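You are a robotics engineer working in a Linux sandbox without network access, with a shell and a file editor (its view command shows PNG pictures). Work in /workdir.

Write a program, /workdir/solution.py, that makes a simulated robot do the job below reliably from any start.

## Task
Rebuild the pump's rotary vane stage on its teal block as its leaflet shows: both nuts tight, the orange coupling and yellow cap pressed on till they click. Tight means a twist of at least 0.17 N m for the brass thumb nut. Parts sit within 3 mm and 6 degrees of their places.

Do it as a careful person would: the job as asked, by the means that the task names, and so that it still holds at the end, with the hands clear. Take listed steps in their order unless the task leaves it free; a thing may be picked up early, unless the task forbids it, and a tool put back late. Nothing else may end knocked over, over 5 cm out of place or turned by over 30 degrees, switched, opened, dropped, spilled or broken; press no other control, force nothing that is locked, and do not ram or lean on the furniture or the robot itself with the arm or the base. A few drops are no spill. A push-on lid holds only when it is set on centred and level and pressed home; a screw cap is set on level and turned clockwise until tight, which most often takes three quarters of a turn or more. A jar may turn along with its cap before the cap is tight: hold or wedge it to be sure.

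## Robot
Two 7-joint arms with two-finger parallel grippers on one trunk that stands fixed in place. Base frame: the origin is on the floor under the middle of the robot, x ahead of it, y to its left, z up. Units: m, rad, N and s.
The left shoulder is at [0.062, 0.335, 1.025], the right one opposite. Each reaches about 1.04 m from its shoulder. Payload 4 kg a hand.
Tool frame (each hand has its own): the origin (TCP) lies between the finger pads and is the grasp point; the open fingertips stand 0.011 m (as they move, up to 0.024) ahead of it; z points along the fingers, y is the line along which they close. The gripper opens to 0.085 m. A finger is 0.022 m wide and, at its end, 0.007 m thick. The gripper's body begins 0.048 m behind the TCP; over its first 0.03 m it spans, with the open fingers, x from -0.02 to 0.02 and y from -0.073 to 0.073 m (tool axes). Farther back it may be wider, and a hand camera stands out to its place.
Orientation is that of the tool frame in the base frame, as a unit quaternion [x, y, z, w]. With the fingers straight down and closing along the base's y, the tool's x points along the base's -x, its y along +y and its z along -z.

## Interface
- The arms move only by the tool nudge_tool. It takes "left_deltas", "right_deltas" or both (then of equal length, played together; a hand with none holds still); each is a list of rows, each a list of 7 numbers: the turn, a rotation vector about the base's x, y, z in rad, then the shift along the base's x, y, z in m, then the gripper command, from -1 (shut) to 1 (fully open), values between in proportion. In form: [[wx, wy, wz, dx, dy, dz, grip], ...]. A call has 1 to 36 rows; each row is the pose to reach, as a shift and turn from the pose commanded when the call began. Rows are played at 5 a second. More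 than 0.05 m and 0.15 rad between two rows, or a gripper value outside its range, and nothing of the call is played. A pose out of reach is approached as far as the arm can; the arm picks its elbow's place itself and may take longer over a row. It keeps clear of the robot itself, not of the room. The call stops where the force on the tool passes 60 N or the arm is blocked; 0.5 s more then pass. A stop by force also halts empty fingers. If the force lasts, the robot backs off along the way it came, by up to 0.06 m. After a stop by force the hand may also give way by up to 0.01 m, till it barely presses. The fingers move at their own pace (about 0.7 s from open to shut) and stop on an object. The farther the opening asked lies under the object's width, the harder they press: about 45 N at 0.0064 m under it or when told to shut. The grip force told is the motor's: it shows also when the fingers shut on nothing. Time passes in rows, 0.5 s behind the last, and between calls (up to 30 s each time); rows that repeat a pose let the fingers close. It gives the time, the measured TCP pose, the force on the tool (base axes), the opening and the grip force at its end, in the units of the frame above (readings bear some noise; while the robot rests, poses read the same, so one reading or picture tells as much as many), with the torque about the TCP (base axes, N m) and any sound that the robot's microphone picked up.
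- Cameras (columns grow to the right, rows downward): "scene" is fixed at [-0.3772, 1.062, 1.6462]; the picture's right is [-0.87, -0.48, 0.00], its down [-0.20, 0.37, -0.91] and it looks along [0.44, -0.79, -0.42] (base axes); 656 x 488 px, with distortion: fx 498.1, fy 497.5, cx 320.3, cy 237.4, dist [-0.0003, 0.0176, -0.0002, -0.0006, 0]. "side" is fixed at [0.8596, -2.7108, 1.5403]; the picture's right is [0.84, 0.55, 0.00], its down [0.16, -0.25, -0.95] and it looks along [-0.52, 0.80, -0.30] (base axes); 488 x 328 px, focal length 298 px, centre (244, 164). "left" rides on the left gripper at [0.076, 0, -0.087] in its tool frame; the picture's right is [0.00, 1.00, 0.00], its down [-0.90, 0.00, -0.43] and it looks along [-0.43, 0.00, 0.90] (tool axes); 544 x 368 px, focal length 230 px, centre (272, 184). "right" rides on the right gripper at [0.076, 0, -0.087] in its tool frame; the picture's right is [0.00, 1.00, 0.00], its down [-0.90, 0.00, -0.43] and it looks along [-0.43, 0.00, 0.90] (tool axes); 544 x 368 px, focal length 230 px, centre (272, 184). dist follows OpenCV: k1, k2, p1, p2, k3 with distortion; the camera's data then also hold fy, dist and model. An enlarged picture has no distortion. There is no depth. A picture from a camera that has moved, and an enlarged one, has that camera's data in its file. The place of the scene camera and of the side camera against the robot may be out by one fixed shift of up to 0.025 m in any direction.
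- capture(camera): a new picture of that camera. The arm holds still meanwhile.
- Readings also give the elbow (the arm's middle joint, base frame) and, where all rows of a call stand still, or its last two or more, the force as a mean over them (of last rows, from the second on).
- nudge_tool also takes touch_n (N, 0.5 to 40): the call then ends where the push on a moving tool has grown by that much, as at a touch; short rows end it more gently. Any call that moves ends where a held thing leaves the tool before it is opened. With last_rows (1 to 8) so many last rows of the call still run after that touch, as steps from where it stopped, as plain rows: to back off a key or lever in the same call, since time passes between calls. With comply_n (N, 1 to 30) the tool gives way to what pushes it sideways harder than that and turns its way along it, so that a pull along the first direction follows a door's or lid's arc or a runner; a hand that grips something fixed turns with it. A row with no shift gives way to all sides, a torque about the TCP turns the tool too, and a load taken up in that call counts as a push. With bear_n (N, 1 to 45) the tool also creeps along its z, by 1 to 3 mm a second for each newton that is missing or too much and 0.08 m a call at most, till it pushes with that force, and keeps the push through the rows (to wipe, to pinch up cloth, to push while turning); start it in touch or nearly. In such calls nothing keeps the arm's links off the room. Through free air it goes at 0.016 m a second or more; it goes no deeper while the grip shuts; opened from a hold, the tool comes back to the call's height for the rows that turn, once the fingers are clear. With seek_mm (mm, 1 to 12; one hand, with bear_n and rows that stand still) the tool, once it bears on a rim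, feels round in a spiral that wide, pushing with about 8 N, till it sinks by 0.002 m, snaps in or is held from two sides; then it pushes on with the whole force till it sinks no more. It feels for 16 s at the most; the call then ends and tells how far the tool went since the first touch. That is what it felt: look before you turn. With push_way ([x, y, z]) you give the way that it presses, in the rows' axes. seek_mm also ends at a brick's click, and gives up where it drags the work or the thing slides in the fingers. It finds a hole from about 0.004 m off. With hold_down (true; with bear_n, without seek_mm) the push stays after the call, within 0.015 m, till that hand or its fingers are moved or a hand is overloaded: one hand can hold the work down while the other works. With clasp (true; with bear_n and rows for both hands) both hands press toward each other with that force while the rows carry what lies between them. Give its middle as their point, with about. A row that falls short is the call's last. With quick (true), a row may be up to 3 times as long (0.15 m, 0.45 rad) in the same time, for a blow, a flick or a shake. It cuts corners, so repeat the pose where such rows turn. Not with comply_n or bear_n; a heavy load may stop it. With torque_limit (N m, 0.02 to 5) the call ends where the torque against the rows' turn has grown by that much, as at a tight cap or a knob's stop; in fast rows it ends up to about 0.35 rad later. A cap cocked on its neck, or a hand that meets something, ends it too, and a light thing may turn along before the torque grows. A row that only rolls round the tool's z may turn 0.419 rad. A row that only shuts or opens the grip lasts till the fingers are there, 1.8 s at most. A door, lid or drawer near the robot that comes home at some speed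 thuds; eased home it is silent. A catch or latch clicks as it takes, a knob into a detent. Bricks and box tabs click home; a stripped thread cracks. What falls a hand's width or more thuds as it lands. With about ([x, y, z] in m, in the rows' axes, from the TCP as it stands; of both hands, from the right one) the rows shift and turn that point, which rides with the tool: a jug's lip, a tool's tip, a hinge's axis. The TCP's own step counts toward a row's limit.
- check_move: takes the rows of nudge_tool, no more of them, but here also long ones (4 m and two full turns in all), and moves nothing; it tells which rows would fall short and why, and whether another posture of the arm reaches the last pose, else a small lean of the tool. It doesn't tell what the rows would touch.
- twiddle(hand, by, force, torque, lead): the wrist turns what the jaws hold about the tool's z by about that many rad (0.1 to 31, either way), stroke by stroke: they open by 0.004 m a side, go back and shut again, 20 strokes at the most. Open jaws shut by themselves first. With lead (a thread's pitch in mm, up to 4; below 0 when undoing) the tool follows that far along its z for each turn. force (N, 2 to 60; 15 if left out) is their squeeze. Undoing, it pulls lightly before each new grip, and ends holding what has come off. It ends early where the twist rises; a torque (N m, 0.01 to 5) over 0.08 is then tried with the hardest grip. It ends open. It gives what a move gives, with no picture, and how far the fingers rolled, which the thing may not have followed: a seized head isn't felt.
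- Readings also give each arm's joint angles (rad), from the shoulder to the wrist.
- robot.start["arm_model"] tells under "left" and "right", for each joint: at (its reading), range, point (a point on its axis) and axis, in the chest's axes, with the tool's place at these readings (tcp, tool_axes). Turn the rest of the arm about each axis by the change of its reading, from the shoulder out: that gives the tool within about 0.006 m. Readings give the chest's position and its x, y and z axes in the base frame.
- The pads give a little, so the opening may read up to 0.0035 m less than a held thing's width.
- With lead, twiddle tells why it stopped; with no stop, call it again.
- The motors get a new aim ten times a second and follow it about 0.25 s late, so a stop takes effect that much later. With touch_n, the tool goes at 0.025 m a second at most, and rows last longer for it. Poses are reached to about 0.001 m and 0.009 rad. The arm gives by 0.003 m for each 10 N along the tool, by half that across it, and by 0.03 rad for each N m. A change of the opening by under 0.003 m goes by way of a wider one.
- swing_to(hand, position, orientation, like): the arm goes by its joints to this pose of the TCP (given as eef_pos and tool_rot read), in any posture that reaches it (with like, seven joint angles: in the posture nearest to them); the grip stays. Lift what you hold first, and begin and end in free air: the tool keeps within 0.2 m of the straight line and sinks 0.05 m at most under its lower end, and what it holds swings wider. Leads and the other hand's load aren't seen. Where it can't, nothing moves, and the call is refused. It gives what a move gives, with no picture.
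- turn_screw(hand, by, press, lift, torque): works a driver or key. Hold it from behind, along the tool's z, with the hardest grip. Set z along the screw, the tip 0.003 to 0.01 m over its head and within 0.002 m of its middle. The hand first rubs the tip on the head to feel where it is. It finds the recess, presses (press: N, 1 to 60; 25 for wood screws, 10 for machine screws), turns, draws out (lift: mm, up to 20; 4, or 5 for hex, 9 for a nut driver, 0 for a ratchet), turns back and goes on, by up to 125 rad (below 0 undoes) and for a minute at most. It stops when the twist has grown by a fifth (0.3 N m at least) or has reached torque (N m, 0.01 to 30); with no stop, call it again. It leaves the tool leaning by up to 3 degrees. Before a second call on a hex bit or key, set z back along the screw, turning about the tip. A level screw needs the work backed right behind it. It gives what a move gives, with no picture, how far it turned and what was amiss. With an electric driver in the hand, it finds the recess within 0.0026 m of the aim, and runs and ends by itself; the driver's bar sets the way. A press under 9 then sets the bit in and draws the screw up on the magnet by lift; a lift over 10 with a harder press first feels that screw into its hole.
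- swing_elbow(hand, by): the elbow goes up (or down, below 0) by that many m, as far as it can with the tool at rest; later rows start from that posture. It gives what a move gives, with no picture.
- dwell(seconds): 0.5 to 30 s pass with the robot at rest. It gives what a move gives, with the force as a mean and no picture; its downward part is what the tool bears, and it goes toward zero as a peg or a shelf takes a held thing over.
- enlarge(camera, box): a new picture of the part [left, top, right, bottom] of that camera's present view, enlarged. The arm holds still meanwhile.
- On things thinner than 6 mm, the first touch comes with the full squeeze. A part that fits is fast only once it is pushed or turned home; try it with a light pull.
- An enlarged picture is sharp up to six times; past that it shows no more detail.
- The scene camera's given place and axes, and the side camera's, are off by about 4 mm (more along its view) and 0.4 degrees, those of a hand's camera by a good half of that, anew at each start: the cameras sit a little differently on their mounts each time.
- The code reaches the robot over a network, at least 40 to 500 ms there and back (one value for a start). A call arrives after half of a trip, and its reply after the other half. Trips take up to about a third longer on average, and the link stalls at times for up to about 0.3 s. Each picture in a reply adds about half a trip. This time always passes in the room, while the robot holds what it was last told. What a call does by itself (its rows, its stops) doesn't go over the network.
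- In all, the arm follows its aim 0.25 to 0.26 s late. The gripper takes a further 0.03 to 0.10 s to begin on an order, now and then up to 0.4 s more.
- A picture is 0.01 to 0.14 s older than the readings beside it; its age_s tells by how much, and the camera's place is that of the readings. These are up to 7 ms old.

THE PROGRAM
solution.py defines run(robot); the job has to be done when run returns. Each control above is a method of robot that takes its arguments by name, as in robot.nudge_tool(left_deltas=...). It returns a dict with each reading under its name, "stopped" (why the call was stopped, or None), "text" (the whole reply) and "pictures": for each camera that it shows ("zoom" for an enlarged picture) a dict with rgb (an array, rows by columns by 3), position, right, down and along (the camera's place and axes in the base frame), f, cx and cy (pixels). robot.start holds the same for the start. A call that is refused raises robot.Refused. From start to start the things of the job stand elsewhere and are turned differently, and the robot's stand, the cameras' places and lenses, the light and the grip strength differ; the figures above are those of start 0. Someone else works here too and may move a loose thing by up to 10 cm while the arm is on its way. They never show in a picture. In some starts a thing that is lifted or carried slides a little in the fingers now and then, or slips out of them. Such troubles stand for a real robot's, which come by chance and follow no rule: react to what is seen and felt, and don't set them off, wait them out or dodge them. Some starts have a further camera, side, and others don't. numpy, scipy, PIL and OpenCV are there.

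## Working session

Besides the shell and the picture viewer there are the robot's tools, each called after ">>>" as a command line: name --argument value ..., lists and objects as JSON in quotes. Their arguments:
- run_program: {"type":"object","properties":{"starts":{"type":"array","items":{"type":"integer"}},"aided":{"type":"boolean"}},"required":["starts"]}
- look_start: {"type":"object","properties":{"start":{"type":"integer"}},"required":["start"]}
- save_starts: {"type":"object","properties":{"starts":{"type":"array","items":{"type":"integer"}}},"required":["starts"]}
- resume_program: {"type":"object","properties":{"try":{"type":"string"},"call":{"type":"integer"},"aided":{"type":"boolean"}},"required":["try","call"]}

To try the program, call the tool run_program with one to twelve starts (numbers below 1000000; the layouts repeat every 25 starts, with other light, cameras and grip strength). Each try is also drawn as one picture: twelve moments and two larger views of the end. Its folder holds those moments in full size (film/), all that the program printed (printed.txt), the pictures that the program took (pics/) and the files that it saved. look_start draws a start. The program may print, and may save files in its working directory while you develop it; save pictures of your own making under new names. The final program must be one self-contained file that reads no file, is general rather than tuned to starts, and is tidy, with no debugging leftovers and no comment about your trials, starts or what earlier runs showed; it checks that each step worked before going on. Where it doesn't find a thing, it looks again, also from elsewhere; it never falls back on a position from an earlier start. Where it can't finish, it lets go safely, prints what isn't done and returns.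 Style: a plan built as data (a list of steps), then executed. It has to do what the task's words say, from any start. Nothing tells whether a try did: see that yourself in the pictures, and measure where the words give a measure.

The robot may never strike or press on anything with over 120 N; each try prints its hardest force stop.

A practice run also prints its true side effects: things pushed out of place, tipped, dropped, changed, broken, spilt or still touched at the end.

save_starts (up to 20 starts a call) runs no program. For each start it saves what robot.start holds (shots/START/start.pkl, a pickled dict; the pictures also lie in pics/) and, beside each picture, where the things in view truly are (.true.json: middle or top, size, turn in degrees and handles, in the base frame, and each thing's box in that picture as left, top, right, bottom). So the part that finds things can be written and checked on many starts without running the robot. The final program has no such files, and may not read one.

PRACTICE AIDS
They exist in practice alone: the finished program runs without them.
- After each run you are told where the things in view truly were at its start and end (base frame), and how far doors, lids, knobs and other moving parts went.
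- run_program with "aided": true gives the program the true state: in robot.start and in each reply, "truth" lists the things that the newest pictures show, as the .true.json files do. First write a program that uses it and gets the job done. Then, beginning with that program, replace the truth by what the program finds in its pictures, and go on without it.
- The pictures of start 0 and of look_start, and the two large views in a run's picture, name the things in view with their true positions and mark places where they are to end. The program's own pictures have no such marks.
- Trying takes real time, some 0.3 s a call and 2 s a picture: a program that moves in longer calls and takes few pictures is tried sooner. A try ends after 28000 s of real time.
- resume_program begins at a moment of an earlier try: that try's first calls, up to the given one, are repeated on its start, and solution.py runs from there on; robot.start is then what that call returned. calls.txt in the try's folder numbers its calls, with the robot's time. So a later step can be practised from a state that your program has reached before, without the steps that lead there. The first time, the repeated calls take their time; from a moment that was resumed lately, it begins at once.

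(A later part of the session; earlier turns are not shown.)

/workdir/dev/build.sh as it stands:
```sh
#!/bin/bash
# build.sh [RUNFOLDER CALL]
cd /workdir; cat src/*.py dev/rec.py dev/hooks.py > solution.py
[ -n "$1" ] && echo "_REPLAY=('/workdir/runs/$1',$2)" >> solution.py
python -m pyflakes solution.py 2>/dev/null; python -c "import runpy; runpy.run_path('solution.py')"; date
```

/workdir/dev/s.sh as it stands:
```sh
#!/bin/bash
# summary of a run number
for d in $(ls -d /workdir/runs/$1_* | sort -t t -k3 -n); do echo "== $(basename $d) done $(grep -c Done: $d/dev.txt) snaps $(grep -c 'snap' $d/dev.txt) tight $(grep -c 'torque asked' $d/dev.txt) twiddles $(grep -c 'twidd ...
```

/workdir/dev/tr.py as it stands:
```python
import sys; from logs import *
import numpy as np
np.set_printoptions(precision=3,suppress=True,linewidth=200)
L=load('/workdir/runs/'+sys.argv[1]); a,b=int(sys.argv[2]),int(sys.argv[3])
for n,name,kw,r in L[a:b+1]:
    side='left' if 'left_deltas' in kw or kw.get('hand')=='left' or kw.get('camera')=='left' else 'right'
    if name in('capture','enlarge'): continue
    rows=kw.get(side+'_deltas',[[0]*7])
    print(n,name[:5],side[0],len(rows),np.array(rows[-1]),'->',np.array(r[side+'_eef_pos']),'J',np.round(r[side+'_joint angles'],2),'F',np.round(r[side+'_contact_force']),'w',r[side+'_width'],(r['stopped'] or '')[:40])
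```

View /workdir/runs/028_start53/film.png

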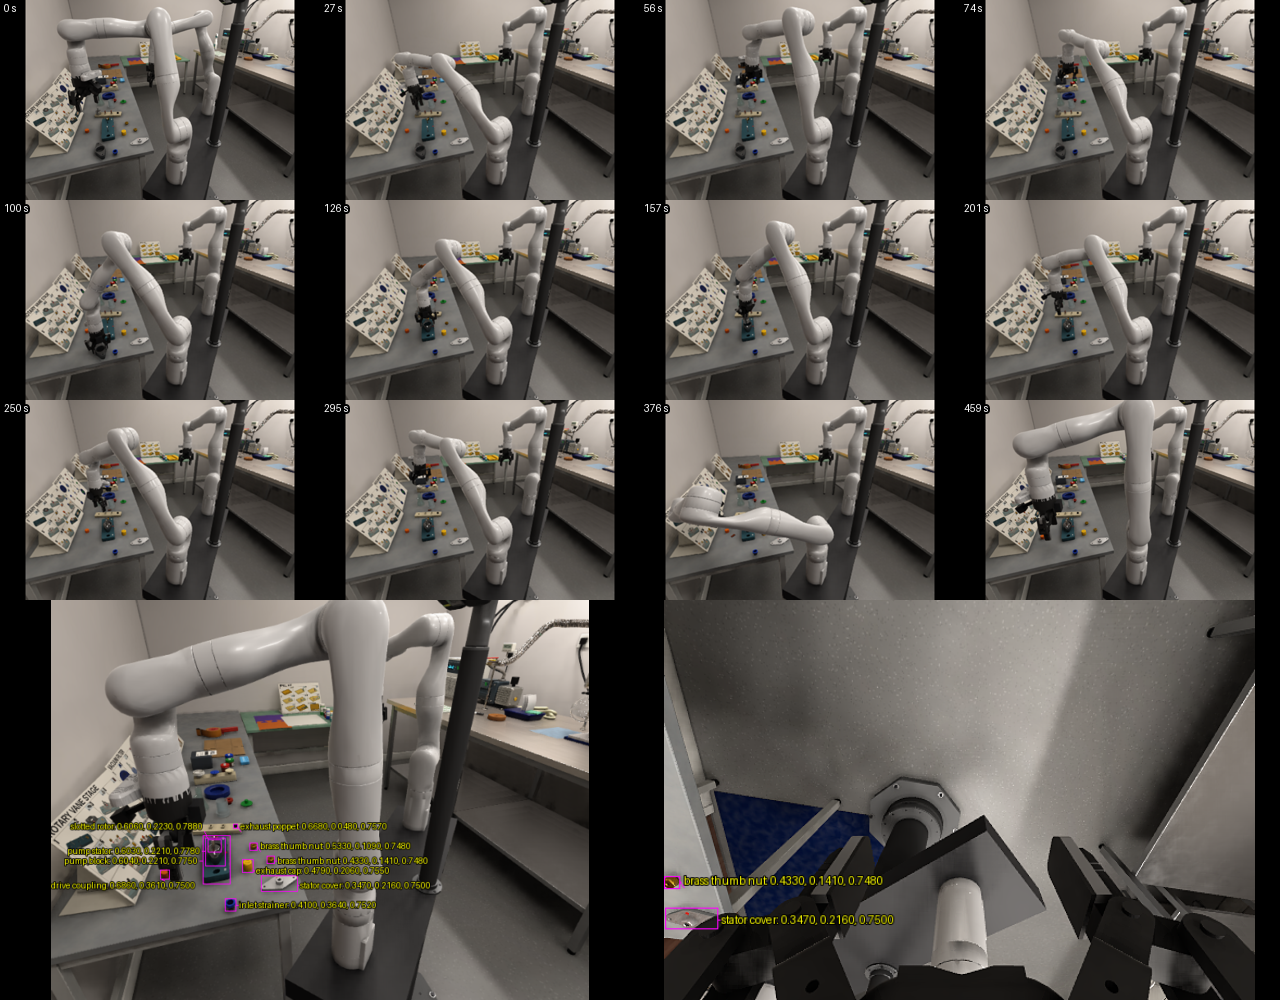

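View /workdir/dev/m.png

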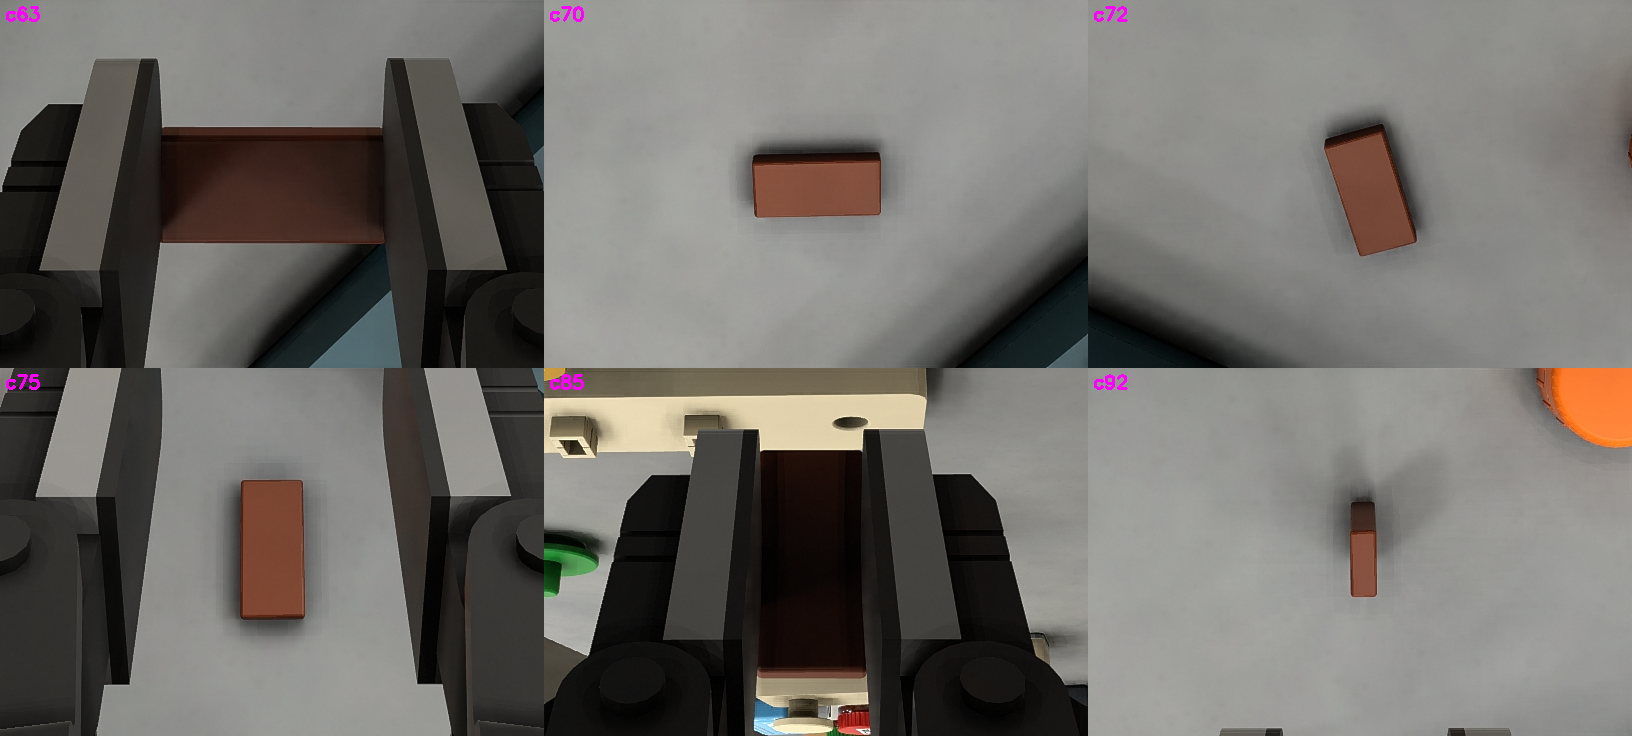

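```bash
cd /workdir; grep -n "coupling" runs/028_start53/dev.txt | cut -c1-140; python dev/tr.py 028_start53 70 92 | cut -c1-220
```

```text
11:[24 t257]     judge coupling 0.95 [713.36 305.56 740.13] yaw 0.0 tilt 0.0
84:[112 t449] Done: coupling pressed on the shaft
71 nudge l 12 [ 0.002  0.004  1.305 -0.018  0.024 -0.001  1.   ] -> [0.653 0.339 0.876] J [ 0.27  0.86  0.61  1.19 -0.48  1.22 -0.96] F [-0.  0.  1.] w 0.0851 
73 nudge l 22 [-0.055 -1.138 -2.464 -0.006 -0.01  -0.001 -0.373] -> [0.646 0.329 0.874] J [-0.8   1.14 -0.9   1.27 -0.05  1.03  1.69] F [-1. -0.  0.] w 0.0256 
74 nudge l 3 [-0.06  -0.005 -0.191 -0.    -0.001 -0.    -0.373] -> [0.645 0.328 0.874] J [-0.73  1.24 -0.92  1.04 -0.02  1.3   1.8 ] F [ 0. -0. -0.] w 0.0256 
76 nudge l 19 [-0.007  0.007  0.005  0.001  0.    -0.092 -0.373] -> [0.647 0.33  0.782] J [-0.72  1.39 -0.88  1.03  0.02  1.22  1.89] F [ 0. -0.  0.] w 0.0256 
78 nudge l 2 [-0.     0.     0.003 -0.    -0.    -0.008 -0.373] -> [0.646 0.329 0.773] J [-0.72  1.4  -0.88  1.03  0.02  1.2   1.9 ] F [ 0.  0. -0.] w 0.0256 
79 nudge l 2 [ 0.     0.     0.     0.     0.    -0.008 -0.373] -> [0.646 0.329 0.765] J [-0.72  1.42 -0.88  1.03  0.02  1.2   1.9 ] F [-0. -1.  1.] w 0.0256 
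80 nudge l 1 [ 0.  0.  0.  0.  0.  0. -1.] -> [0.646 0.329 0.765] J [-0.72  1.42 -0.88  1.03  0.02  1.2   1.9 ] F [ 0. -1.  0.] w 0.0127 
82 nudge l 5 [ 0.     0.     0.     0.     0.     0.022 -1.   ] -> [0.647 0.328 0.787] J [-0.72  1.38 -0.89  1.04  0.01  1.22  1.88] F [-1. -0.  0.] w 0.0127 
83 nudge l 22 [ 0.548  0.758  1.777  0.001  0.011  0.1   -1.   ] -> [0.648 0.339 0.887] J [ 0.11  0.73  0.2   1.33 -0.12  1.   -0.23] F [ 0. -0.  0.] w 0.0127 
84 nudge l 16 [-0.804  0.305  1.678  0.001  0.01   0.    -1.   ] -> [0.649 0.35  0.887] J [-0.21  0.76  0.25  1.52 -0.99  1.06 -1.12] F [0. 0. 0.] w 0.0127 
86 nudge l 27 [ 0.001 -0.007  0.002 -0.001 -0.001 -0.105 -1.   ] -> [0.649 0.348 0.782] J [-0.25  0.92  0.17  1.57 -1.12  0.89 -0.91] F [ 0. -0. -1.] w 0.0127 
88 nudge l 9 [ 0.002  0.001 -0.    -0.     0.    -0.018 -1.   ] -> [0.649 0.35  0.767] J [-0.26  0.96  0.16  1.57 -1.13  0.88 -0.87] F [-2. -0.  4.] w 0.0127 
89 nudge l 1 [ 0.     0.     0.     0.     0.     0.    -0.513] -> [0.649 0.35  0.766] J [-0.26  0.96  0.16  1.57 -1.14  0.88 -0.87] F [-1.  1.  3.] w 0.0208 
90 nudge l 5 [ 0.     0.     0.    -0.    -0.     0.045 -0.513] -> [0.648 0.349 0.81 ] J [-0.24  0.88  0.19  1.57 -1.08  0.93 -0.96] F [-0.  0.  0.] w 0.0208 
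91 nudge l 20 [ 0.847 -0.226 -1.482  0.005 -0.023  0.067 -0.553] -> [0.653 0.326 0.876] J [ 0.18  0.74  0.26  1.35 -0.13  0.95 -0.45] F [-1.  0.  0.] w 0.0189 
```

```bash
cd /workdir; dev/build.sh; echo "_DROP=0.25; _FORCEDRAG=1" >> solution.py
```

```text
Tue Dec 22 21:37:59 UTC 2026
```

>>> run_program --starts '[1,2,4,5,6,7,8,9]'

```text
start 1: the program ran to its end; ended at 1373 s after 680 calls; force stops 0; side effects: none; picture: runs/030_start1/film.png
truly, at the start (base frame, m): pump block middle [0.593, 0.031, 0.775], turned -51.0 degrees; pump stator middle [0.456, 0.208, 0.754], turned -26.0 degrees; slotted rotor middle [0.75, -0.05, 0.782], turned -48.0 degrees; pump vane middle [0.677, -0.117, 0.771], turned -48.0 degrees; pump vane middle [0.711, -0.085, 0.771], turned -48.0 degrees; stator cover middle [0.373, 0.044, 0.75], turned -68.0 degrees; inlet strainer middle [0.734, 0.116, 0.752], turned -163.0 degrees; exhaust poppet middle [0.64, -0.15, 0.757], turned -48.0 degrees; brass thumb nut middle [0.681, 0.143, 0.748], turned -82.0 degrees; brass thumb nut middle [0.587, 0.195, 0.748], turned 57.0 degrees; drive coupling middle [0.417, -0.085, 0.75], turned 161.0 degrees; exhaust cap middle [0.483, -0.053, 0.755], turned 39.0 degrees; rotor stand middle [0.695, -0.1, 0.753], turned -48.0 degrees; funnel cup middle [0.767, -0.202, 0.774], turned -45.0 degrees; rotary vane stage leaflet middle [0.797, 0.264, 0.873], turned -47.0 degrees; funnel lid middle [0.732, -0.315, 0.753], turned -45.0 degrees
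truly, at the end (base frame, m): pump block middle [0.593, 0.031, 0.775], turned -51.0 degrees; pump stator middle [0.593, 0.031, 0.778], turned -51.0 degrees; slotted rotor middle [0.595, 0.033, 0.788], turned -51.0 degrees; stator cover middle [0.593, 0.031, 0.802], turned -51.0 degrees; inlet strainer middle [0.536, 0.101, 0.76], turned 117.0 degrees; brass thumb nut middle [0.623, -0.006, 0.808], turned -126.0 degrees; brass thumb nut middle [0.562, 0.068, 0.808], turned 32.0 degrees; drive coupling middle [0.595, 0.033, 0.823], turned 132.0 degrees; exhaust cap middle [0.65, -0.039, 0.779], turned 9.0 degrees; door lever middle [0.538, 0.766, 1.021], turned to -0.0 degrees (shut 0.0, open 40.0); door middle [0.334, 0.97, 0.999], turned to 0.0 degrees (shut 0.0, open 100.0)
truly, parts that move: door lever turns from 0 (shut) to 40 (open) degrees: -0 at the start, -0 to -0 on the way, -0 at the end; door turns from 0 (shut) to 100 (open) degrees: 0 at the start, 0 to 0 on the way, 0 at the end

start 2: the program ran to its end; ended at 2347 s after 816 calls; force stops 0; side effects: none; picture: runs/030_start2/film.png
truly, at the start (base frame, m): pump block middle [0.559, 0.157, 0.775], turned -50.0 degrees; pump stator middle [0.451, 0.061, 0.754], turned -118.0 degrees; slotted rotor middle [0.8, 0.101, 0.782], turned -55.0 degrees; pump vane middle [0.719, 0.044, 0.771], turned -55.0 degrees; pump vane middle [0.758, 0.071, 0.771], turned -55.0 degrees; stator cover middle [0.506, -0.067, 0.75], turned -155.0 degrees; inlet strainer middle [0.529, 0.316, 0.752], turned -32.0 degrees; exhaust poppet middle [0.679, 0.016, 0.757], turned -55.0 degrees; brass thumb nut middle [0.322, 0.077, 0.748], turned 67.0 degrees; brass thumb nut middle [0.542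, 0.034, 0.748], turned -36.0 degrees; drive coupling middle [0.661, 0.216, 0.75], turned 61.0 degrees; exhaust cap middle [0.406, -0.041, 0.755], turned -158.0 degrees; funnel cup middle [0.767, -0.131, 0.774], turned -45.0 degrees; rotor stand middle [0.74, 0.058, 0.753], turned -55.0 degrees; rotary vane stage leaflet middle [0.806, 0.323, 0.873], turned -48.0 degrees; funnel lid middle [0.732, -0.244, 0.753], turned -45.0 degrees
truly, at the end (base frame, m): pump block middle [0.559, 0.157, 0.775], turned -50.0 degrees; pump stator middle [0.559, 0.157, 0.778], turned -50.0 degrees; stator cover middle [0.559, 0.157, 0.802], turned -50.0 degrees; inlet strainer middle [0.502, 0.226, 0.76], turned -52.0 degrees; exhaust poppet middle [0.617, 0.087, 0.776], turned 28.0 degrees; brass thumb nut middle [0.529, 0.194, 0.808], turned 70.0 degrees; brass thumb nut middle [0.59, 0.12, 0.808], turned -53.0 degrees; drive coupling middle [0.561, 0.158, 0.823], turned 55.0 degrees; exhaust cap middle [0.617, 0.087, 0.779], turned -149.0 degrees

start 4: the program ran to its end; ended at 1315 s after 591 calls; force stops 0; side effects: none; picture: runs/030_start4/film.png
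truly, at the start (base frame, m): pump block middle [0.6, 0.044, 0.775], turned -42.0 degrees; pump stator middle [0.602, 0.186, 0.754], turned 131.0 degrees; slotted rotor middle [0.83, -0.029, 0.782], turned -61.0 degrees; pump vane middle [0.744, -0.076, 0.771], turned -61.0 degrees; pump vane middle [0.785, -0.054, 0.771], turned -61.0 degrees; stator cover middle [0.433, 0.204, 0.75], turned -139.0 degrees; inlet strainer middle [0.338, 0.115, 0.752], turned -82.0 degrees; exhaust poppet middle [0.7, -0.1, 0.757], turned -61.0 degrees; brass thumb nut middle [0.459, 0.049, 0.748], turned 47.0 degrees; brass thumb nut middle [0.547, -0.088, 0.748], turned 135.0 degrees; drive coupling middle [0.734, 0.061, 0.75], turned 153.0 degrees; exhaust cap middle [0.525, -0.17, 0.755], turned -95.0 degrees; funnel cup middle [0.767, -0.202, 0.774], turned -45.0 degrees; funnel lid middle [0.732, -0.315, 0.753], turned -45.0 degrees; rotor stand middle [0.765, -0.064, 0.753], turned -61.0 degrees; rotary vane stage leaflet middle [0.818, 0.221, 0.873], turned -47.0 degrees
truly, at the end (base frame, m): pump block middle [0.6, 0.044, 0.775], turned -42.0 degrees; pump stator middle [0.6, 0.044, 0.778], turned 138.0 degrees; slotted rotor middle [0.602, 0.046, 0.788], turned -41.0 degrees; stator cover middle [0.599, 0.044, 0.802], turned -42.0 degrees; inlet strainer middle [0.533, 0.104, 0.76], turned 49.0 degrees; exhaust poppet middle [0.667, -0.016, 0.776], turned -105.0 degrees; brass thumb nut middle [0.636, 0.012, 0.808], turned 37.0 degrees; brass thumb nut middle [0.564, 0.076, 0.808], turned 131.0 degrees; drive coupling middle [0.602, 0.046, 0.824], turned -147.0 degrees; exhaust cap middle [0.667, -0.016, 0.779], turned -121.0 degrees; door middle [0.334, 0.97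, 0.999], turned to 0.0 degrees (shut 0.0, open 100.0)
truly, parts that move: door turns from 0 (shut) to 100 (open) degrees: 0 at the start, 0 to 0 on the way, 0 at the end

start 5: the program ran to its end; ended at 1559 s after 788 calls; force stops 0; side effects: vp coupling on the floor; picture: runs/030_start5/film.png
truly, at the start (base frame, m): pump block middle [0.539, -0.284, 0.775], turned -63.0 degrees; pump stator middle [0.516, -0.046, 0.754], turned -35.0 degrees; slotted rotor middle [0.613, -0.506, 0.782], turned -104.0 degrees; pump vane middle [0.517, -0.483, 0.771], turned -104.0 degrees; pump vane middle [0.562, -0.494, 0.771], turned -104.0 degrees; stator cover middle [0.334, -0.405, 0.75], turned -19.0 degrees; inlet strainer middle [0.338, -0.251, 0.752], turned -41.0 degrees; exhaust poppet middle [0.469, -0.471, 0.757], turned -104.0 degrees; brass thumb nut middle [0.423, -0.124, 0.748], turned 95.0 degrees; brass thumb nut middle [0.405, -0.05, 0.748], turned -110.0 degrees; drive coupling middle [0.279, -0.212, 0.75], turned -64.0 degrees; exhaust cap middle [0.407, -0.25, 0.755], turned 144.0 degrees; funnel cup middle [0.45, -0.585, 0.774], turned -90.0 degrees; rotor stand middle [0.541, -0.488, 0.753], turned -104.0 degrees; rotary vane stage leaflet middle [0.801, -0.271, 0.873], turned -87.0 degrees; side-arm flask middle [0.542, -0.653, 0.792], turned 60.0 degrees
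truly, at the end (base frame, m): pump block middle [0.539, -0.284, 0.775], turned -63.0 degrees; pump stator middle [0.54, -0.284, 0.778], turned -63.0 degrees; slotted rotor middle [0.542, -0.283, 0.788], turned -63.0 degrees; stator cover middle [0.54, -0.284, 0.802], turned -63.0 degrees; inlet strainer middle [0.337, -0.251, 0.752], turned -35.0 degrees; exhaust poppet middle [0.469, -0.471, 0.757], turned -104.0 degrees; brass thumb nut middle [0.561, -0.326, 0.808], turned -19.0 degrees; brass thumb nut middle [0.517, -0.241, 0.808], turned -62.0 degrees; drive coupling middle [0.133, -0.371, 0.013], turned 0.0 degrees; exhaust cap middle [0.412, -0.252, 0.755], turned 143.0 degrees; funnel cup middle [0.45, -0.585, 0.774], turned -90.0 degrees; funnel lid middle [0.345, -0.64, 0.753], turned -90.0 degrees; rubber bung middle [0.42, -0.675, 0.751], turned -90.0 degrees; side-arm flask middle [0.542, -0.653, 0.792], turned 60.0 degrees; rotor stand middle [0.541, -0.488, 0.753], turned -104.0 degrees; flask weight ring middle [0.47, -0.79, 0.753], turned -90.0 degrees

start 6: the program ran to its end; ended at 1072 s after 441 calls; force stops 0; side effects: none; picture: runs/030_start6/film.png
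truly, at the start (base frame, m): pump block middle [0.62, 0.172, 0.775], turned -125.0 degrees; pump stator middle [0.53, 0.277, 0.754], turned 123.0 degrees; slotted rotor middle [0.808, 0.115, 0.782], turned -61.0 degrees; pump vane middle [0.721, 0.067, 0.771], turned -61.0 degrees; pump vane middle [0.762, 0.09, 0.771], turned -61.0 degrees; stator cover middle [0.422, 0.214, 0.75], turned 34.0 degrees; inlet strainer middle [0.456, 0.337, 0.752], turned 137.0 degrees; exhaust poppet middle [0.678, 0.043, 0.757], turned -61.0 degrees; brass thumb nut middle [0.318, 0.248, 0.748], turned -77.0 degrees; brass thumb nut middle [0.503, 0.034, 0.748], turned -166.0 degrees; drive coupling middle [0.564, 0.004, 0.75], turned 44.0 degrees; exhaust cap middle [0.464, -0.019, 0.755], turned 68.0 degrees; rotary vane stage leaflet middle [0.762, 0.411, 0.873], turned -52.0 degrees; funnel lid middle [0.732, -0.173, 0.753], turned -45.0 degrees; funnel cup middle [0.767, -0.06, 0.774], turned -45.0 degrees; rubber bung middle [0.81, -0.145, 0.751], turned -45.0 degrees
truly, at the end (base frame, m): pump block middle [0.62, 0.172, 0.775], turned -125.0 degrees; pump stator middle [0.62, 0.172, 0.778], turned -125.0 degrees; slotted rotor middle [0.622, 0.171, 0.788], turned -126.0 degrees; stator cover middle [0.62, 0.172, 0.802], turned -125.0 degrees; inlet strainer middle [0.673, 0.245, 0.76], turned -169.0 degrees; exhaust poppet middle [0.568, 0.099, 0.776], turned -5.0 degrees; brass thumb nut middle [0.647, 0.211, 0.808], turned -110.0 degrees; brass thumb nut middle [0.592, 0.133, 0.808], turned 168.0 degrees; drive coupling middle [0.622, 0.171, 0.824], turned 115.0 degrees; exhaust cap middle [0.567, 0.099, 0.779], turned 123.0 degrees; door lever middle [0.538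, 0.907, 1.021], turned to -0.0 degrees (shut 0.0, open 40.0)
truly, parts that move: door lever turns from 0 (shut) to 40 (open) degrees: -0 at the start, -0 to -0 on the way, -0 at the end

start 7: the program ran to its end; ended at 1326 s after 588 calls; force stops 0; side effects: none; picture: runs/030_start7/film.png
truly, at the start (base frame, m): pump block middle [0.613, 0.182, 0.775], turned -42.0 degrees; pump stator middle [0.51, 0.345, 0.754], turned 37.0 degrees; slotted rotor middle [0.652, -0.033, 0.782], turned -46.0 degrees; pump vane middle [0.58, -0.102, 0.771], turned -46.0 degrees; pump vane middle [0.614, -0.069, 0.771], turned -46.0 degrees; stator cover middle [0.447, 0.009, 0.75], turned -57.0 degrees; inlet strainer middle [0.554, 0.071, 0.752], turned -141.0 degrees; exhaust poppet middle [0.544, -0.136, 0.757], turned -46.0 degrees; brass thumb nut middle [0.562, -0.009, 0.748], turned -47.0 degrees; brass thumb nut middle [0.354, 0.235, 0.748], turned -78.0 degrees; drive coupling middle [0.749, 0.066, 0.75], turned -119.0 degrees; exhaust cap middle [0.277, 0.144, 0.755], turned 171.0 degrees; rotor stand middle [0.598, -0.084, 0.753], turned -46.0 degrees; rotary vane stage leaflet middle [0.81, 0.314, 0.873], turned -43.0 degrees; funnel cup middle [0.767, -0.131, 0.774], turned -45.0 degrees
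truly, at the end (base frame, m): pump block middle [0.613, 0.182, 0.775], turned -42.0 degrees; pump stator middle [0.613, 0.182, 0.778], turned -42.0 degrees; stator cover middle [0.612, 0.182, 0.802], turned -42.0 degrees; inlet strainer middle [0.546, 0.241, 0.76], turned -122.0 degrees; exhaust poppet middle [0.681, 0.122, 0.776], turned -63.0 degrees; brass thumb nut middle [0.649, 0.15, 0.808], turned -57.0 degrees; brass thumb nut middle [0.577, 0.214, 0.808], turned -169.0 degrees; drive coupling middle [0.615, 0.183, 0.823], turned -97.0 degrees; exhaust cap middle [0.68, 0.122, 0.779], turned -58.0 degrees; door lever middle [0.538, 0.837, 1.021], turned to -0.0 degrees (shut 0.0, open 40.0)
truly, parts that move: door lever turns from 0 (shut) to 40 (open) degrees: -0 at the start, -0 to -0 on the way, -0 at the end

start 8: the program ran to its end; ended at 1041 s after 465 calls; force stops 0; side effects: none; picture: runs/030_start8/film.png
truly, at the start (base frame, m): pump block middle [0.599, 0.22, 0.775], turned -31.0 degrees; pump stator middle [0.508, 0.404, 0.754], turned -128.0 degrees; slotted rotor middle [0.732, 0.085, 0.782], turned -52.0 degrees; pump vane middle [0.654, 0.024, 0.771], turned -52.0 degrees; pump vane middle [0.691, 0.053, 0.771], turned -52.0 degrees; stator cover middle [0.342, 0.215, 0.75], turned -109.0 degrees; inlet strainer middle [0.567, 0.099, 0.752], turned 17.0 degrees; exhaust poppet middle [0.615, -0.005, 0.757], turned -52.0 degrees; brass thumb nut middle [0.465, 0.199, 0.748], turned -135.0 degrees; brass thumb nut middle [0.375, 0.082, 0.748], turned 177.0 degrees; drive coupling middle [0.813, 0.036, 0.75], turned 148.0 degrees; exhaust cap middle [0.436, 0.057, 0.755], turned -154.0 degrees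; rotor stand middle [0.673, 0.04, 0.753], turned -52.0 degrees; funnel lid middle [0.732, -0.173, 0.753], turned -45.0 degrees; funnel cup middle [0.767, -0.06, 0.774], turned -45.0 degrees; rotary vane stage leaflet middle [0.835, 0.372, 0.873], turned -42.0 degrees
truly, at the end (base frame, m): pump block middle [0.599, 0.22, 0.775], turned -31.0 degrees; pump stator middle [0.599, 0.22, 0.778], turned 149.0 degrees; slotted rotor middle [0.6, 0.222, 0.788], turned -31.0 degrees; pump vane middle [0.613, 0.215, 0.777], turned -31.0 degrees; stator cover middle [0.599, 0.22, 0.802], turned -31.0 degrees; inlet strainer middle [0.522, 0.267, 0.76], turned 44.0 degrees; exhaust poppet middle [0.676, 0.174, 0.776], turned 1.0 degrees; brass thumb nut middle [0.64, 0.195, 0.808], turned -164.0 degrees; brass thumb nut middle [0.558, 0.245, 0.808], turned -178.0 degrees; drive coupling middle [0.6, 0.222, 0.824], turned 147.0 degrees; exhaust cap middle [0.676, 0.174, 0.779], turned -140.0 degrees; door lever middle [0.538, 0.907, 1.021], turned to -0.0 degrees (shut 0.0, open 40.0)
truly, parts that move: door lever turns from 0 (shut) to 40 (open) degrees: -0 at the start, -0 to -0 on the way, -0 at the end

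start 9: the program ran to its end; ended at 2345 s after 1118 calls; force stops 0; side effects: none; picture: runs/030_start9/film.png
truly, at the start (base frame, m): pump block middle [0.578, 0.085, 0.775], turned 138.0 degrees; pump stator middle [0.591, 0.219, 0.754], turned 133.0 degrees; slotted rotor middle [0.756, -0.093, 0.782], turned -76.0 degrees; pump vane middle [0.66, -0.118, 0.771], turned -76.0 degrees; pump vane middle [0.706, -0.106, 0.771], turned -76.0 degrees; stator cover middle [0.377, 0.081, 0.75], turned 88.0 degrees; inlet strainer middle [0.661, 0.132, 0.752], turned 12.0 degrees; exhaust poppet middle [0.613, -0.13, 0.757], turned -76.0 degrees; brass thumb nut middle [0.488, -0.026, 0.748], turned -103.0 degrees; brass thumb nut middle [0.755, 0.112, 0.748], turned -93.0 degrees; drive coupling middle [0.477, -0.09, 0.75], turned 90.0 degrees; exhaust cap middle [0.719, 0.064, 0.755], turned 39.0 degrees; rotor stand middle [0.684, -0.111, 0.753], turned -76.0 degrees; funnel cup middle [0.803, -0.166, 0.774], turned -45.0 degrees; rotary vane stage leaflet middle [0.8, 0.306, 0.873], turned -43.0 degrees; funnel lid middle [0.767, -0.279, 0.753], turned -45.0 degrees
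truly, at the end (base frame, m): pump block middle [0.578, 0.085, 0.775], turned 138.0 degrees; pump stator middle [0.578, 0.084, 0.778], turned 138.0 degrees; stator cover middle [0.579, 0.085, 0.802], turned 138.0 degrees; inlet strainer middle [0.645, 0.026, 0.76], turned 147.0 degrees; exhaust poppet middle [0.427, 0.167, 0.748], turned -37.0 degrees; brass thumb nut middle [0.543, 0.117, 0.808], turned -20.0 degrees; brass thumb nut middle [0.614, 0.053, 0.808], turned -127.0 degrees; drive coupling middle [0.577, 0.083, 0.823], turned 34.0 degrees; exhaust cap middle [0.719, 0.064, 0.755], turned 39.0 degrees
```

```bash
cd /workdir; dev/s.sh 030
```

```text
== 030_start1 done 11 snaps 2 tight 2 twiddles 6 seeks 1 [680 t1373] END cpu 295.6
[65 t94] HOLD False [-0.6 0.04 4.97] [0.04 0.42 -0.03] q=0.97 0.058
[100 t138] the rotor DRILL dropped in row 3 of 13 at [748.84 -50.63 882.59]
[118 t160] EXAMINE rotor [748.09 -49.6 745.75] yaw 139.0 tilt 0.0
[174 t250] the vane DRILL dropped in row 13 of 22 at [639.56 -59.85 863.35]
[193 t272] EXAMINE vane [481.61 -165.21 742.85] yaw 122.4 tilt 87.2
[197 t292] DRAG vane [481.61 -165.21 742.85] yaw 122.4 tilt 87.2 [-28.98 7.76 0.]
[197 t292] the vane lay where no hand could pinch it
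[210 t309] EXAMINE vane [474.43 -142.76 742.39] yaw -57.0 tilt 90.0
[223 t340] HOLD False [-5.17 0. 7.99] [0. -0.25 0.] q=0.83 0.013
[232 t358] EXAMINE vane [510.62 202.7 742.39] yaw 0.1 tilt 90.0
[232 t358] SETDOWN vane [510.62 202.7 742.39] yaw 0.1 tilt 90.0
[249 t392] SETDOWN vane [495. 210. 739.94] yaw 150.0 tilt 0.0
[304 t459] the thumb nut DRILL dropped in row 8 of 14 at [658.55 82.94 858.2]
[328 t494] EXAMINE thumb nut [705.62 39.63 751.93] yaw 21.1 tilt 90.0
[332 t515] DRAG thumb nut [705.62 39.63 751.93] yaw 21.1 tilt 90.0 [-25.98 15. 0.]
[332 t515] the thumb nut lay where no hand could pinch it
[353 t546] EXAMINE thumb nut [706.78 31.24 751.93] yaw -160.1 tilt 90.0
[373 t585] EXAMINE thumb nut [635.67 141.23 751.93] yaw -119.2 tilt 90.0
[373 t585] SETDOWN thumb nut [635.67 141.23 751.93] yaw -119.2 tilt 90.0
[393 t620] EXAMINE thumb nut [633.56 143.08 751.98] yaw 61.3 tilt 90.2
[393 t620] SETDOWN thumb nut [633.56 143.08 751.98] yaw 61.3 tilt 90.2
[400 t640] the thumb nut cannot be reached: the open fingers touched something
[425 t678] EXAMINE thumb nut [634.47 141.71 751.93] yaw -119.6 tilt 90.0
[585 t1220] the cap DRILL dropped in row 14 of 14 at [646.78 -38.27 864.45]
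[652 t1333] EXAMINE cap [649.29 -38.61 770.9] yaw -1.5 tilt 15.3
== 030_start2 done 11 snaps 2 tight 2 twiddles 6 seeks 2 [816 t2347] END cpu 801.9
[75 t136] the rotor DRILL dropped in row 7 of 16 at [735.46 115.68 885.51]
[150 t410] no rotor shows from anywhere
[191 t574] EXAMINE rotor [805.9 80.33 763.63] yaw 47.0 tilt 95.1
[195 t612] DRAG rotor [805.9 80.33 763.63] yaw 47.0 tilt 95.1 [15. -25.98 0.]
[195 t612] the rotor lay where no hand could pinch it
[216 t670] EXAMINE rotor [823. 59.53 760.17] yaw 53.5 tilt 89.6
[248 t761] EXAMINE rotor [478.29 77.83 759.88] yaw 30.3 tilt 90.4
[248 t761] SETDOWN rotor [478.29 77.83 759.88] yaw 30.3 tilt 90.4
[250 t784] the rotor does not show where it was
[280 t896] EXAMINE thumb nut [542.9 33.36 739.77] yaw 0.1 tilt 0.0
[284 t906] EXAMINE rotor [478.25 77.9 759.48] yaw 29.3 tilt 89.4
[286 t932] the rotor does not show where it was
[317 t1034] EXAMINE rotor [476.73 78.22 759.65] yaw 29.9 tilt 90.0
[407 t1233] the rotor is on its place, but does not sit right
[449 t1330] the vane stopped 8 mm short
[474 t1376] the vane DRILL dropped in row 13 of 15 at [555.92 167.17 867.75]
[498 t1419] EXAMINE vane [547.25 225.57 755.98] yaw 116.9 tilt 33.7
[502 t1437] DRAG vane [547.25 225.57 755.98] yaw 116.9 tilt 33.7 [-28.98 7.76 0.]
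[502 t1437] the vane lay where no hand could pinch it
[521 t1471] EXAMINE vane [538.44 215.01 770.47] yaw 127.1 tilt 90.0
[539 t1517] EXAMINE vane [599.4 282.17 746.26] yaw -90.1 tilt 90.0
[539 t1517] SETDOWN vane [599.4 282.17 746.26] yaw -90.1 tilt 90.0
[557 t1570] SETDOWN vane [435. 120. 739.77] yaw -30.0 tilt 0.0
[710 t2161] the strainer does not show where it was
[724 t2189] EXAMINE strainer [614.95 314.42 739.77] yaw -0.4 tilt 0.0
[757 t2245] the poppet DRILL dropped in row 2 of 11 at [679.64 13.56 844.76]
[768 t2264] EXAMINE poppet [680.05 13.63 746.43] yaw -0.2 tilt 0.0
== 030_start4 done 11 snaps 2 tight 2 twiddles 6 seeks 2 [591 t1314] END cpu 227.8
[76 t109] the rotor DRILL dropped in row 6 of 16 at [792.23 -15.7 887.71]
[94 t133] EXAMINE rotor [830.75 -28.67 745.93] yaw 117.4 tilt 0.1
[189 t300] the cover DRILL dropped in row 2 of 21 at [431.65 203.89 827.77]
[202 t325] EXAMINE cover [430.23 208.33 739.39] yaw -143.1 tilt 0.0
[212 t352] the cover has slipped out of the fingers
[228 t383] EXAMINE cover [488.95 138.9 739.39] yaw -120.5 tilt 0.0
[232 t400] EXAMINE thumb nut [546.47 -86.86 739.39] yaw -0.5 tilt 0.0
[298 t668] the thumb nut has slipped out of the fingers
[313 t689] EXAMINE thumb nut [551.42 -81.15 739.39] yaw -0.2 tilt 0.0
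[354 t917] the coupling DRILL dropped in row 5 of 13 at [732.38 62.46 861.09]
[368 t940] EXAMINE coupling [735.52 63.66 739.54] yaw -0.0 tilt 0.6
[403 t996] the strainer DRILL dropped in row 11 of 18 at [442.6 112.04 860.53]
[417 t1016] EXAMINE strainer [431.15 89.48 748.93] yaw -28.9 tilt 72.7
[421 t1034] DRAG strainer [431.15 89.48 748.93] yaw -28.9 tilt 72.7 [-28.98 -7.76 0.]
[421 t1034] the strainer lay where no hand could pinch it
[443 t1070] EXAMINE strainer [435.41 88.87 749.01] yaw -44.8 tilt 74.4
[455 t1094] HOLD False [1.89 0.01 2.03] [0. 9. 0.] q=0.94 0.0268
[460 t1106] SETDOWN strainer [405. 105. 739.39] yaw 120.0 tilt 0.0
[470 t1123] the strainer has slipped out of the fingers
[495 t1161] EXAMINE strainer [429.59 81.25 748.92] yaw -107.1 tilt 72.6
[514 t1204] SETDOWN strainer [510. -15. 739.39] yaw 30.0 tilt 0.0
== 030_start5 done 7 snaps 0 tight 2 twiddles 6 seeks 0 [788 t1559] END cpu 367.6
[89 t125] HOLD False [-1.68 -0.03 6.72] [-0.12 -0.45 1.94] q=0.87 0.0096
[112 t154] the vane DRILL dropped in row 10 of 14 at [545.62 -335.61 864.07]
[138 t190] EXAMINE vane [593.79 -415.27 742.15] yaw -4.5 tilt 88.4
[142 t212] DRAG vane [593.79 -415.27 742.15] yaw -4.5 tilt 88.4 [25.98 15. 0.]
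[142 t212] the vane lay where no hand could pinch it
[164 t243] EXAMINE vane [619. -399.76 742.1] yaw -4.6 tilt 89.0
[182 t283] SETDOWN vane [525. -105. 739.63] yaw -150.0 tilt 0.0
[271 t417] EXAMINE strainer [339.5 -251.48 739.63] yaw 0.8 tilt 0.0
[275 t427] EXAMINE thumb nut [405.95 -51.2 739.63] yaw 0.1 tilt 0.0
[285 t442] the thumb nut DRILL dropped in row 4 of 17 at [425.47 -123.07 855.43]
[298 t465] EXAMINE thumb nut [424.24 -123.58 739.63] yaw 0.9 tilt 0.0
[308 t484] the thumb nut has slipped out of the fingers
[321 t507] EXAMINE thumb nut [403.66 -183.6 755.63] yaw -177.4 tilt 180.0
[325 t526] DRAG thumb nut [403.66 -183.6 755.63] yaw -177.4 tilt 180.0 [-25.98 15. 0.]
[325 t526] the thumb nut lay where no hand could pinch it
[340 t548] EXAMINE thumb nut [389.99 -175.06 755.87] yaw 180.0 tilt 178.8
[361 t592] EXAMINE thumb nut [480.38 -113.88 751.62] yaw 89.5 tilt 90.0
[361 t592] SETDOWN thumb nut [480.38 -113.88 751.62] yaw 89.5 tilt 90.0
[377 t629] SETDOWN thumb nut [480. -105. 739.63] yaw 90.0 tilt 0.0
[460 t1083] the coupling DRILL dropped in row 13 of 20 at [441.63 -258.22 865.99]
[504 t1146] no coupling shows from anywhere
[545 t1204] no coupling shows from anywhere
[585 t1260] no coupling shows from anywhere
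[625 t1319] no coupling shows from anywhere
[664 t1378] no coupling shows from anywhere
[705 t1437] no coupling shows from anywhere
[746 t1496] no coupling shows from anywhere
[787 t1554] no coupling shows from anywhere
[787 t1554] Gave up: Trouble('9 tries did not do it')
[787 t1554] Not done: coupling pressed on the shaft; strainer into IN; poppet into OUT; cap pressed on over the poppet
== 030_start6 done 11 snaps 2 tight 2 twiddles 6 seeks 0 [441 t1072] END cpu 147.6
[87 t140] the rotor DRILL dropped in row 8 of 16 at [738.4 134.67 886.92]
[105 t187] EXAMINE rotor [794.7 121.44 758.45] yaw 120.1 tilt 0.1
[122 t227] HOLD False [-1.59 -0.14 4.75] [-0.15 0.04 1.75] q=0.90 0.0098
[214 t366] the thumb nut DRILL dropped in row 4 of 18 at [503.21 33.67 855.53]
[228 t390] EXAMINE thumb nut [502.63 33.89 739.93] yaw -0.4 tilt 0.0
[326 t894] the coupling DRILL dropped in row 11 of 14 at [616.62 156.3 861.48]
[345 t925] EXAMINE coupling [589.8 77.37 763.26] yaw -0.9 tilt 0.0
== 030_start7 done 11 snaps 2 tight 2 twiddles 6 seeks 0 [588 t1326] END cpu 240.6
[80 t121] the rotor DRILL dropped in row 15 of 15 at [615.82 184.89 885.4]
[118 t205] EXAMINE rotor [622.39 182.09 765.98] yaw 144.6 tilt 23.6
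[173 t295] the vane DRILL dropped in row 2 of 17 at [580.26 -102.68 851.45]
[189 t323] EXAMINE cover [446.55 9.15 740.6] yaw -57.1 tilt 0.0
[205 t364] EXAMINE vane [557.23 -119.25 760.64] yaw 126.2 tilt 78.2
[209 t381] DRAG vane [557.23 -119.25 760.64] yaw 126.2 tilt 78.2 [-28.98 7.76 0.]
[209 t381] the vane lay where no hand could pinch it
[227 t404] EXAMINE vane [551.96 -122.42 760.11] yaw 121.8 tilt 89.1
[247 t442] EXAMINE vane [397.12 108.29 742.36] yaw -149.7 tilt 90.0
[247 t442] SETDOWN vane [397.12 108.29 742.36] yaw -149.7 tilt 90.0
[263 t482] SETDOWN vane [390. 120. 739.91] yaw -120.0 tilt 0.0
[402 t1011] the coupling DRILL dropped in row 3 of 15 at [748.33 62.87 848.54]
[417 t1034] EXAMINE coupling [749.92 65.01 740.06] yaw -0.0 tilt 0.6
[476 t1114] EXAMINE poppet [545.38 -136.59 746.97] yaw 0.0 tilt 1.2
[512 t1178] the cap DRILL dropped in row 17 of 22 at [607.48 127.59 870.36]
[525 t1203] EXAMINE cap [572.42 93.68 754.84] yaw -52.6 tilt 90.0
[529 t1221] DRAG cap [572.42 93.68 754.84] yaw -52.6 tilt 90.0 [-28.98 -7.76 0.]
[529 t1221] the cap lay where no hand could pinch it
[540 t1237] EXAMINE cap [557.25 90.15 754.84] yaw -53.3 tilt 90.0
[557 t1277] SETDOWN cap [540. -15. 739.91] yaw -30.0 tilt 0.0
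== 030_start8 done 11 snaps 2 tight 2 twiddles 6 seeks 0 [465 t1041] END cpu 201.4
[63 t91] the stator DRILL dropped in row 2 of 19 at [505.9 404.95 829.69]
[81 t116] EXAMINE stator [507.67 403.98 739.94] yaw 52.6 tilt 0.0
[85 t132] the stator does not show where it was
[105 t160] EXAMINE stator [472.7 318.13 739.94] yaw 52.8 tilt 0.0
[139 t210] the rotor DRILL dropped in row 4 of 14 at [731.09 84.11 886.44]
[159 t238] EXAMINE rotor [732.41 85.21 745.59] yaw 135.9 tilt 0.3
[249 t388] the cover DRILL dropped in row 17 of 19 at [596.23 221.05 869.18]
[283 t461] EXAMINE cover [524.07 196.73 752.77] yaw -41.8 tilt 28.3
== 030_start9 done 9 snaps 1 tight 2 twiddles 6 seeks 0 [1118 t2345] END cpu 576.
[90 t162] the rotor DRILL dropped in row 7 of 16 at [708.37 -46.35 887.46]
[110 t190] EXAMINE rotor [756.5 -95.55 746.12] yaw 96.4 tilt 0.0
[166 t300] the vane DRILL dropped in row 14 of 15 at [588.33 72.07 864.08]
[192 t340] EXAMINE vane [603.38 49.93 792.37] yaw 132.1 tilt 1.0
[225 t398] the cover DRILL dropped in row 10 of 15 at [504.21 82.73 860.09]
[239 t422] EXAMINE cover [453.33 84.32 740.49] yaw 120.7 tilt 0.0
[274 t485] the thumb nut DRILL dropped in row 12 of 14 at [542.64 112.47 857.45]
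[332 t604] EXAMINE thumb nut [418.21 145.02 752.48] yaw -114.6 tilt 90.0
[336 t624] DRAG thumb nut [418.21 145.02 752.48] yaw -114.6 tilt 90.0 [21.21 -21.21 0.]
[336 t624] the thumb nut lay where no hand could pinch it
[357 t656] EXAMINE thumb nut [424.86 143.26 752.45] yaw -116.6 tilt 89.7
[375 t703] SETDOWN thumb nut [450. 30. 740.49] yaw 30.0 tilt 0.0
[484 t1202] the strainer DRILL dropped in row 3 of 12 at [662.62 130.74 850.85]
[519 t1266] EXAMINE strainer [667.28 140.41 750.03] yaw 64.9 tilt 72.8
[523 t1284] DRAG strainer [667.28 140.41 750.03] yaw 64.9 tilt 72.8 [-28.98 7.76 0.]
[523 t1284] the strainer lay where no hand could pinch it
[536 t1306] EXAMINE strainer [657.9 142.15 750.01] yaw 86.6 tilt 72.5
[554 t1355] SETDOWN strainer [480. 30. 740.49] yaw -90.0 tilt 0.0
[590 t1422] the poppet DRILL dropped in row 22 of 22 at [511.6 142.76 861.5]
[668 t1545] no poppet shows from anywhere
[745 t1673] no poppet shows from anywhere
[822 t1808] no poppet shows from anywhere
[895 t1935] no poppet shows from anywhere
[972 t2061] no poppet shows from anywhere
[992 t2111] EXAMINE poppet [420.08 160.33 748.26] yaw -155.7 tilt 91.0
[996 t2131] DRAG poppet [420.08 160.33 748.26] yaw -155.7 tilt 91.0 [-28.98 -7.76 0.]
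[996 t2131] the poppet lay where no hand could pinch it
[1052 t2220] EXAMINE poppet [420.71 158.93 748.05] yaw -127.5 tilt 90.3
[1056 t2236] the poppet does not show where it was
[1115 t2330] EXAMINE poppet [420.77 158.76 747.83] yaw 51.9 tilt 89.5
[1117 t2340] the poppet does not show where it was
[1117 t2340] Gave up: Trouble('9 tries did not do it')
[1117 t2340] Not done: poppet into OUT; cap pressed on over the poppet
```

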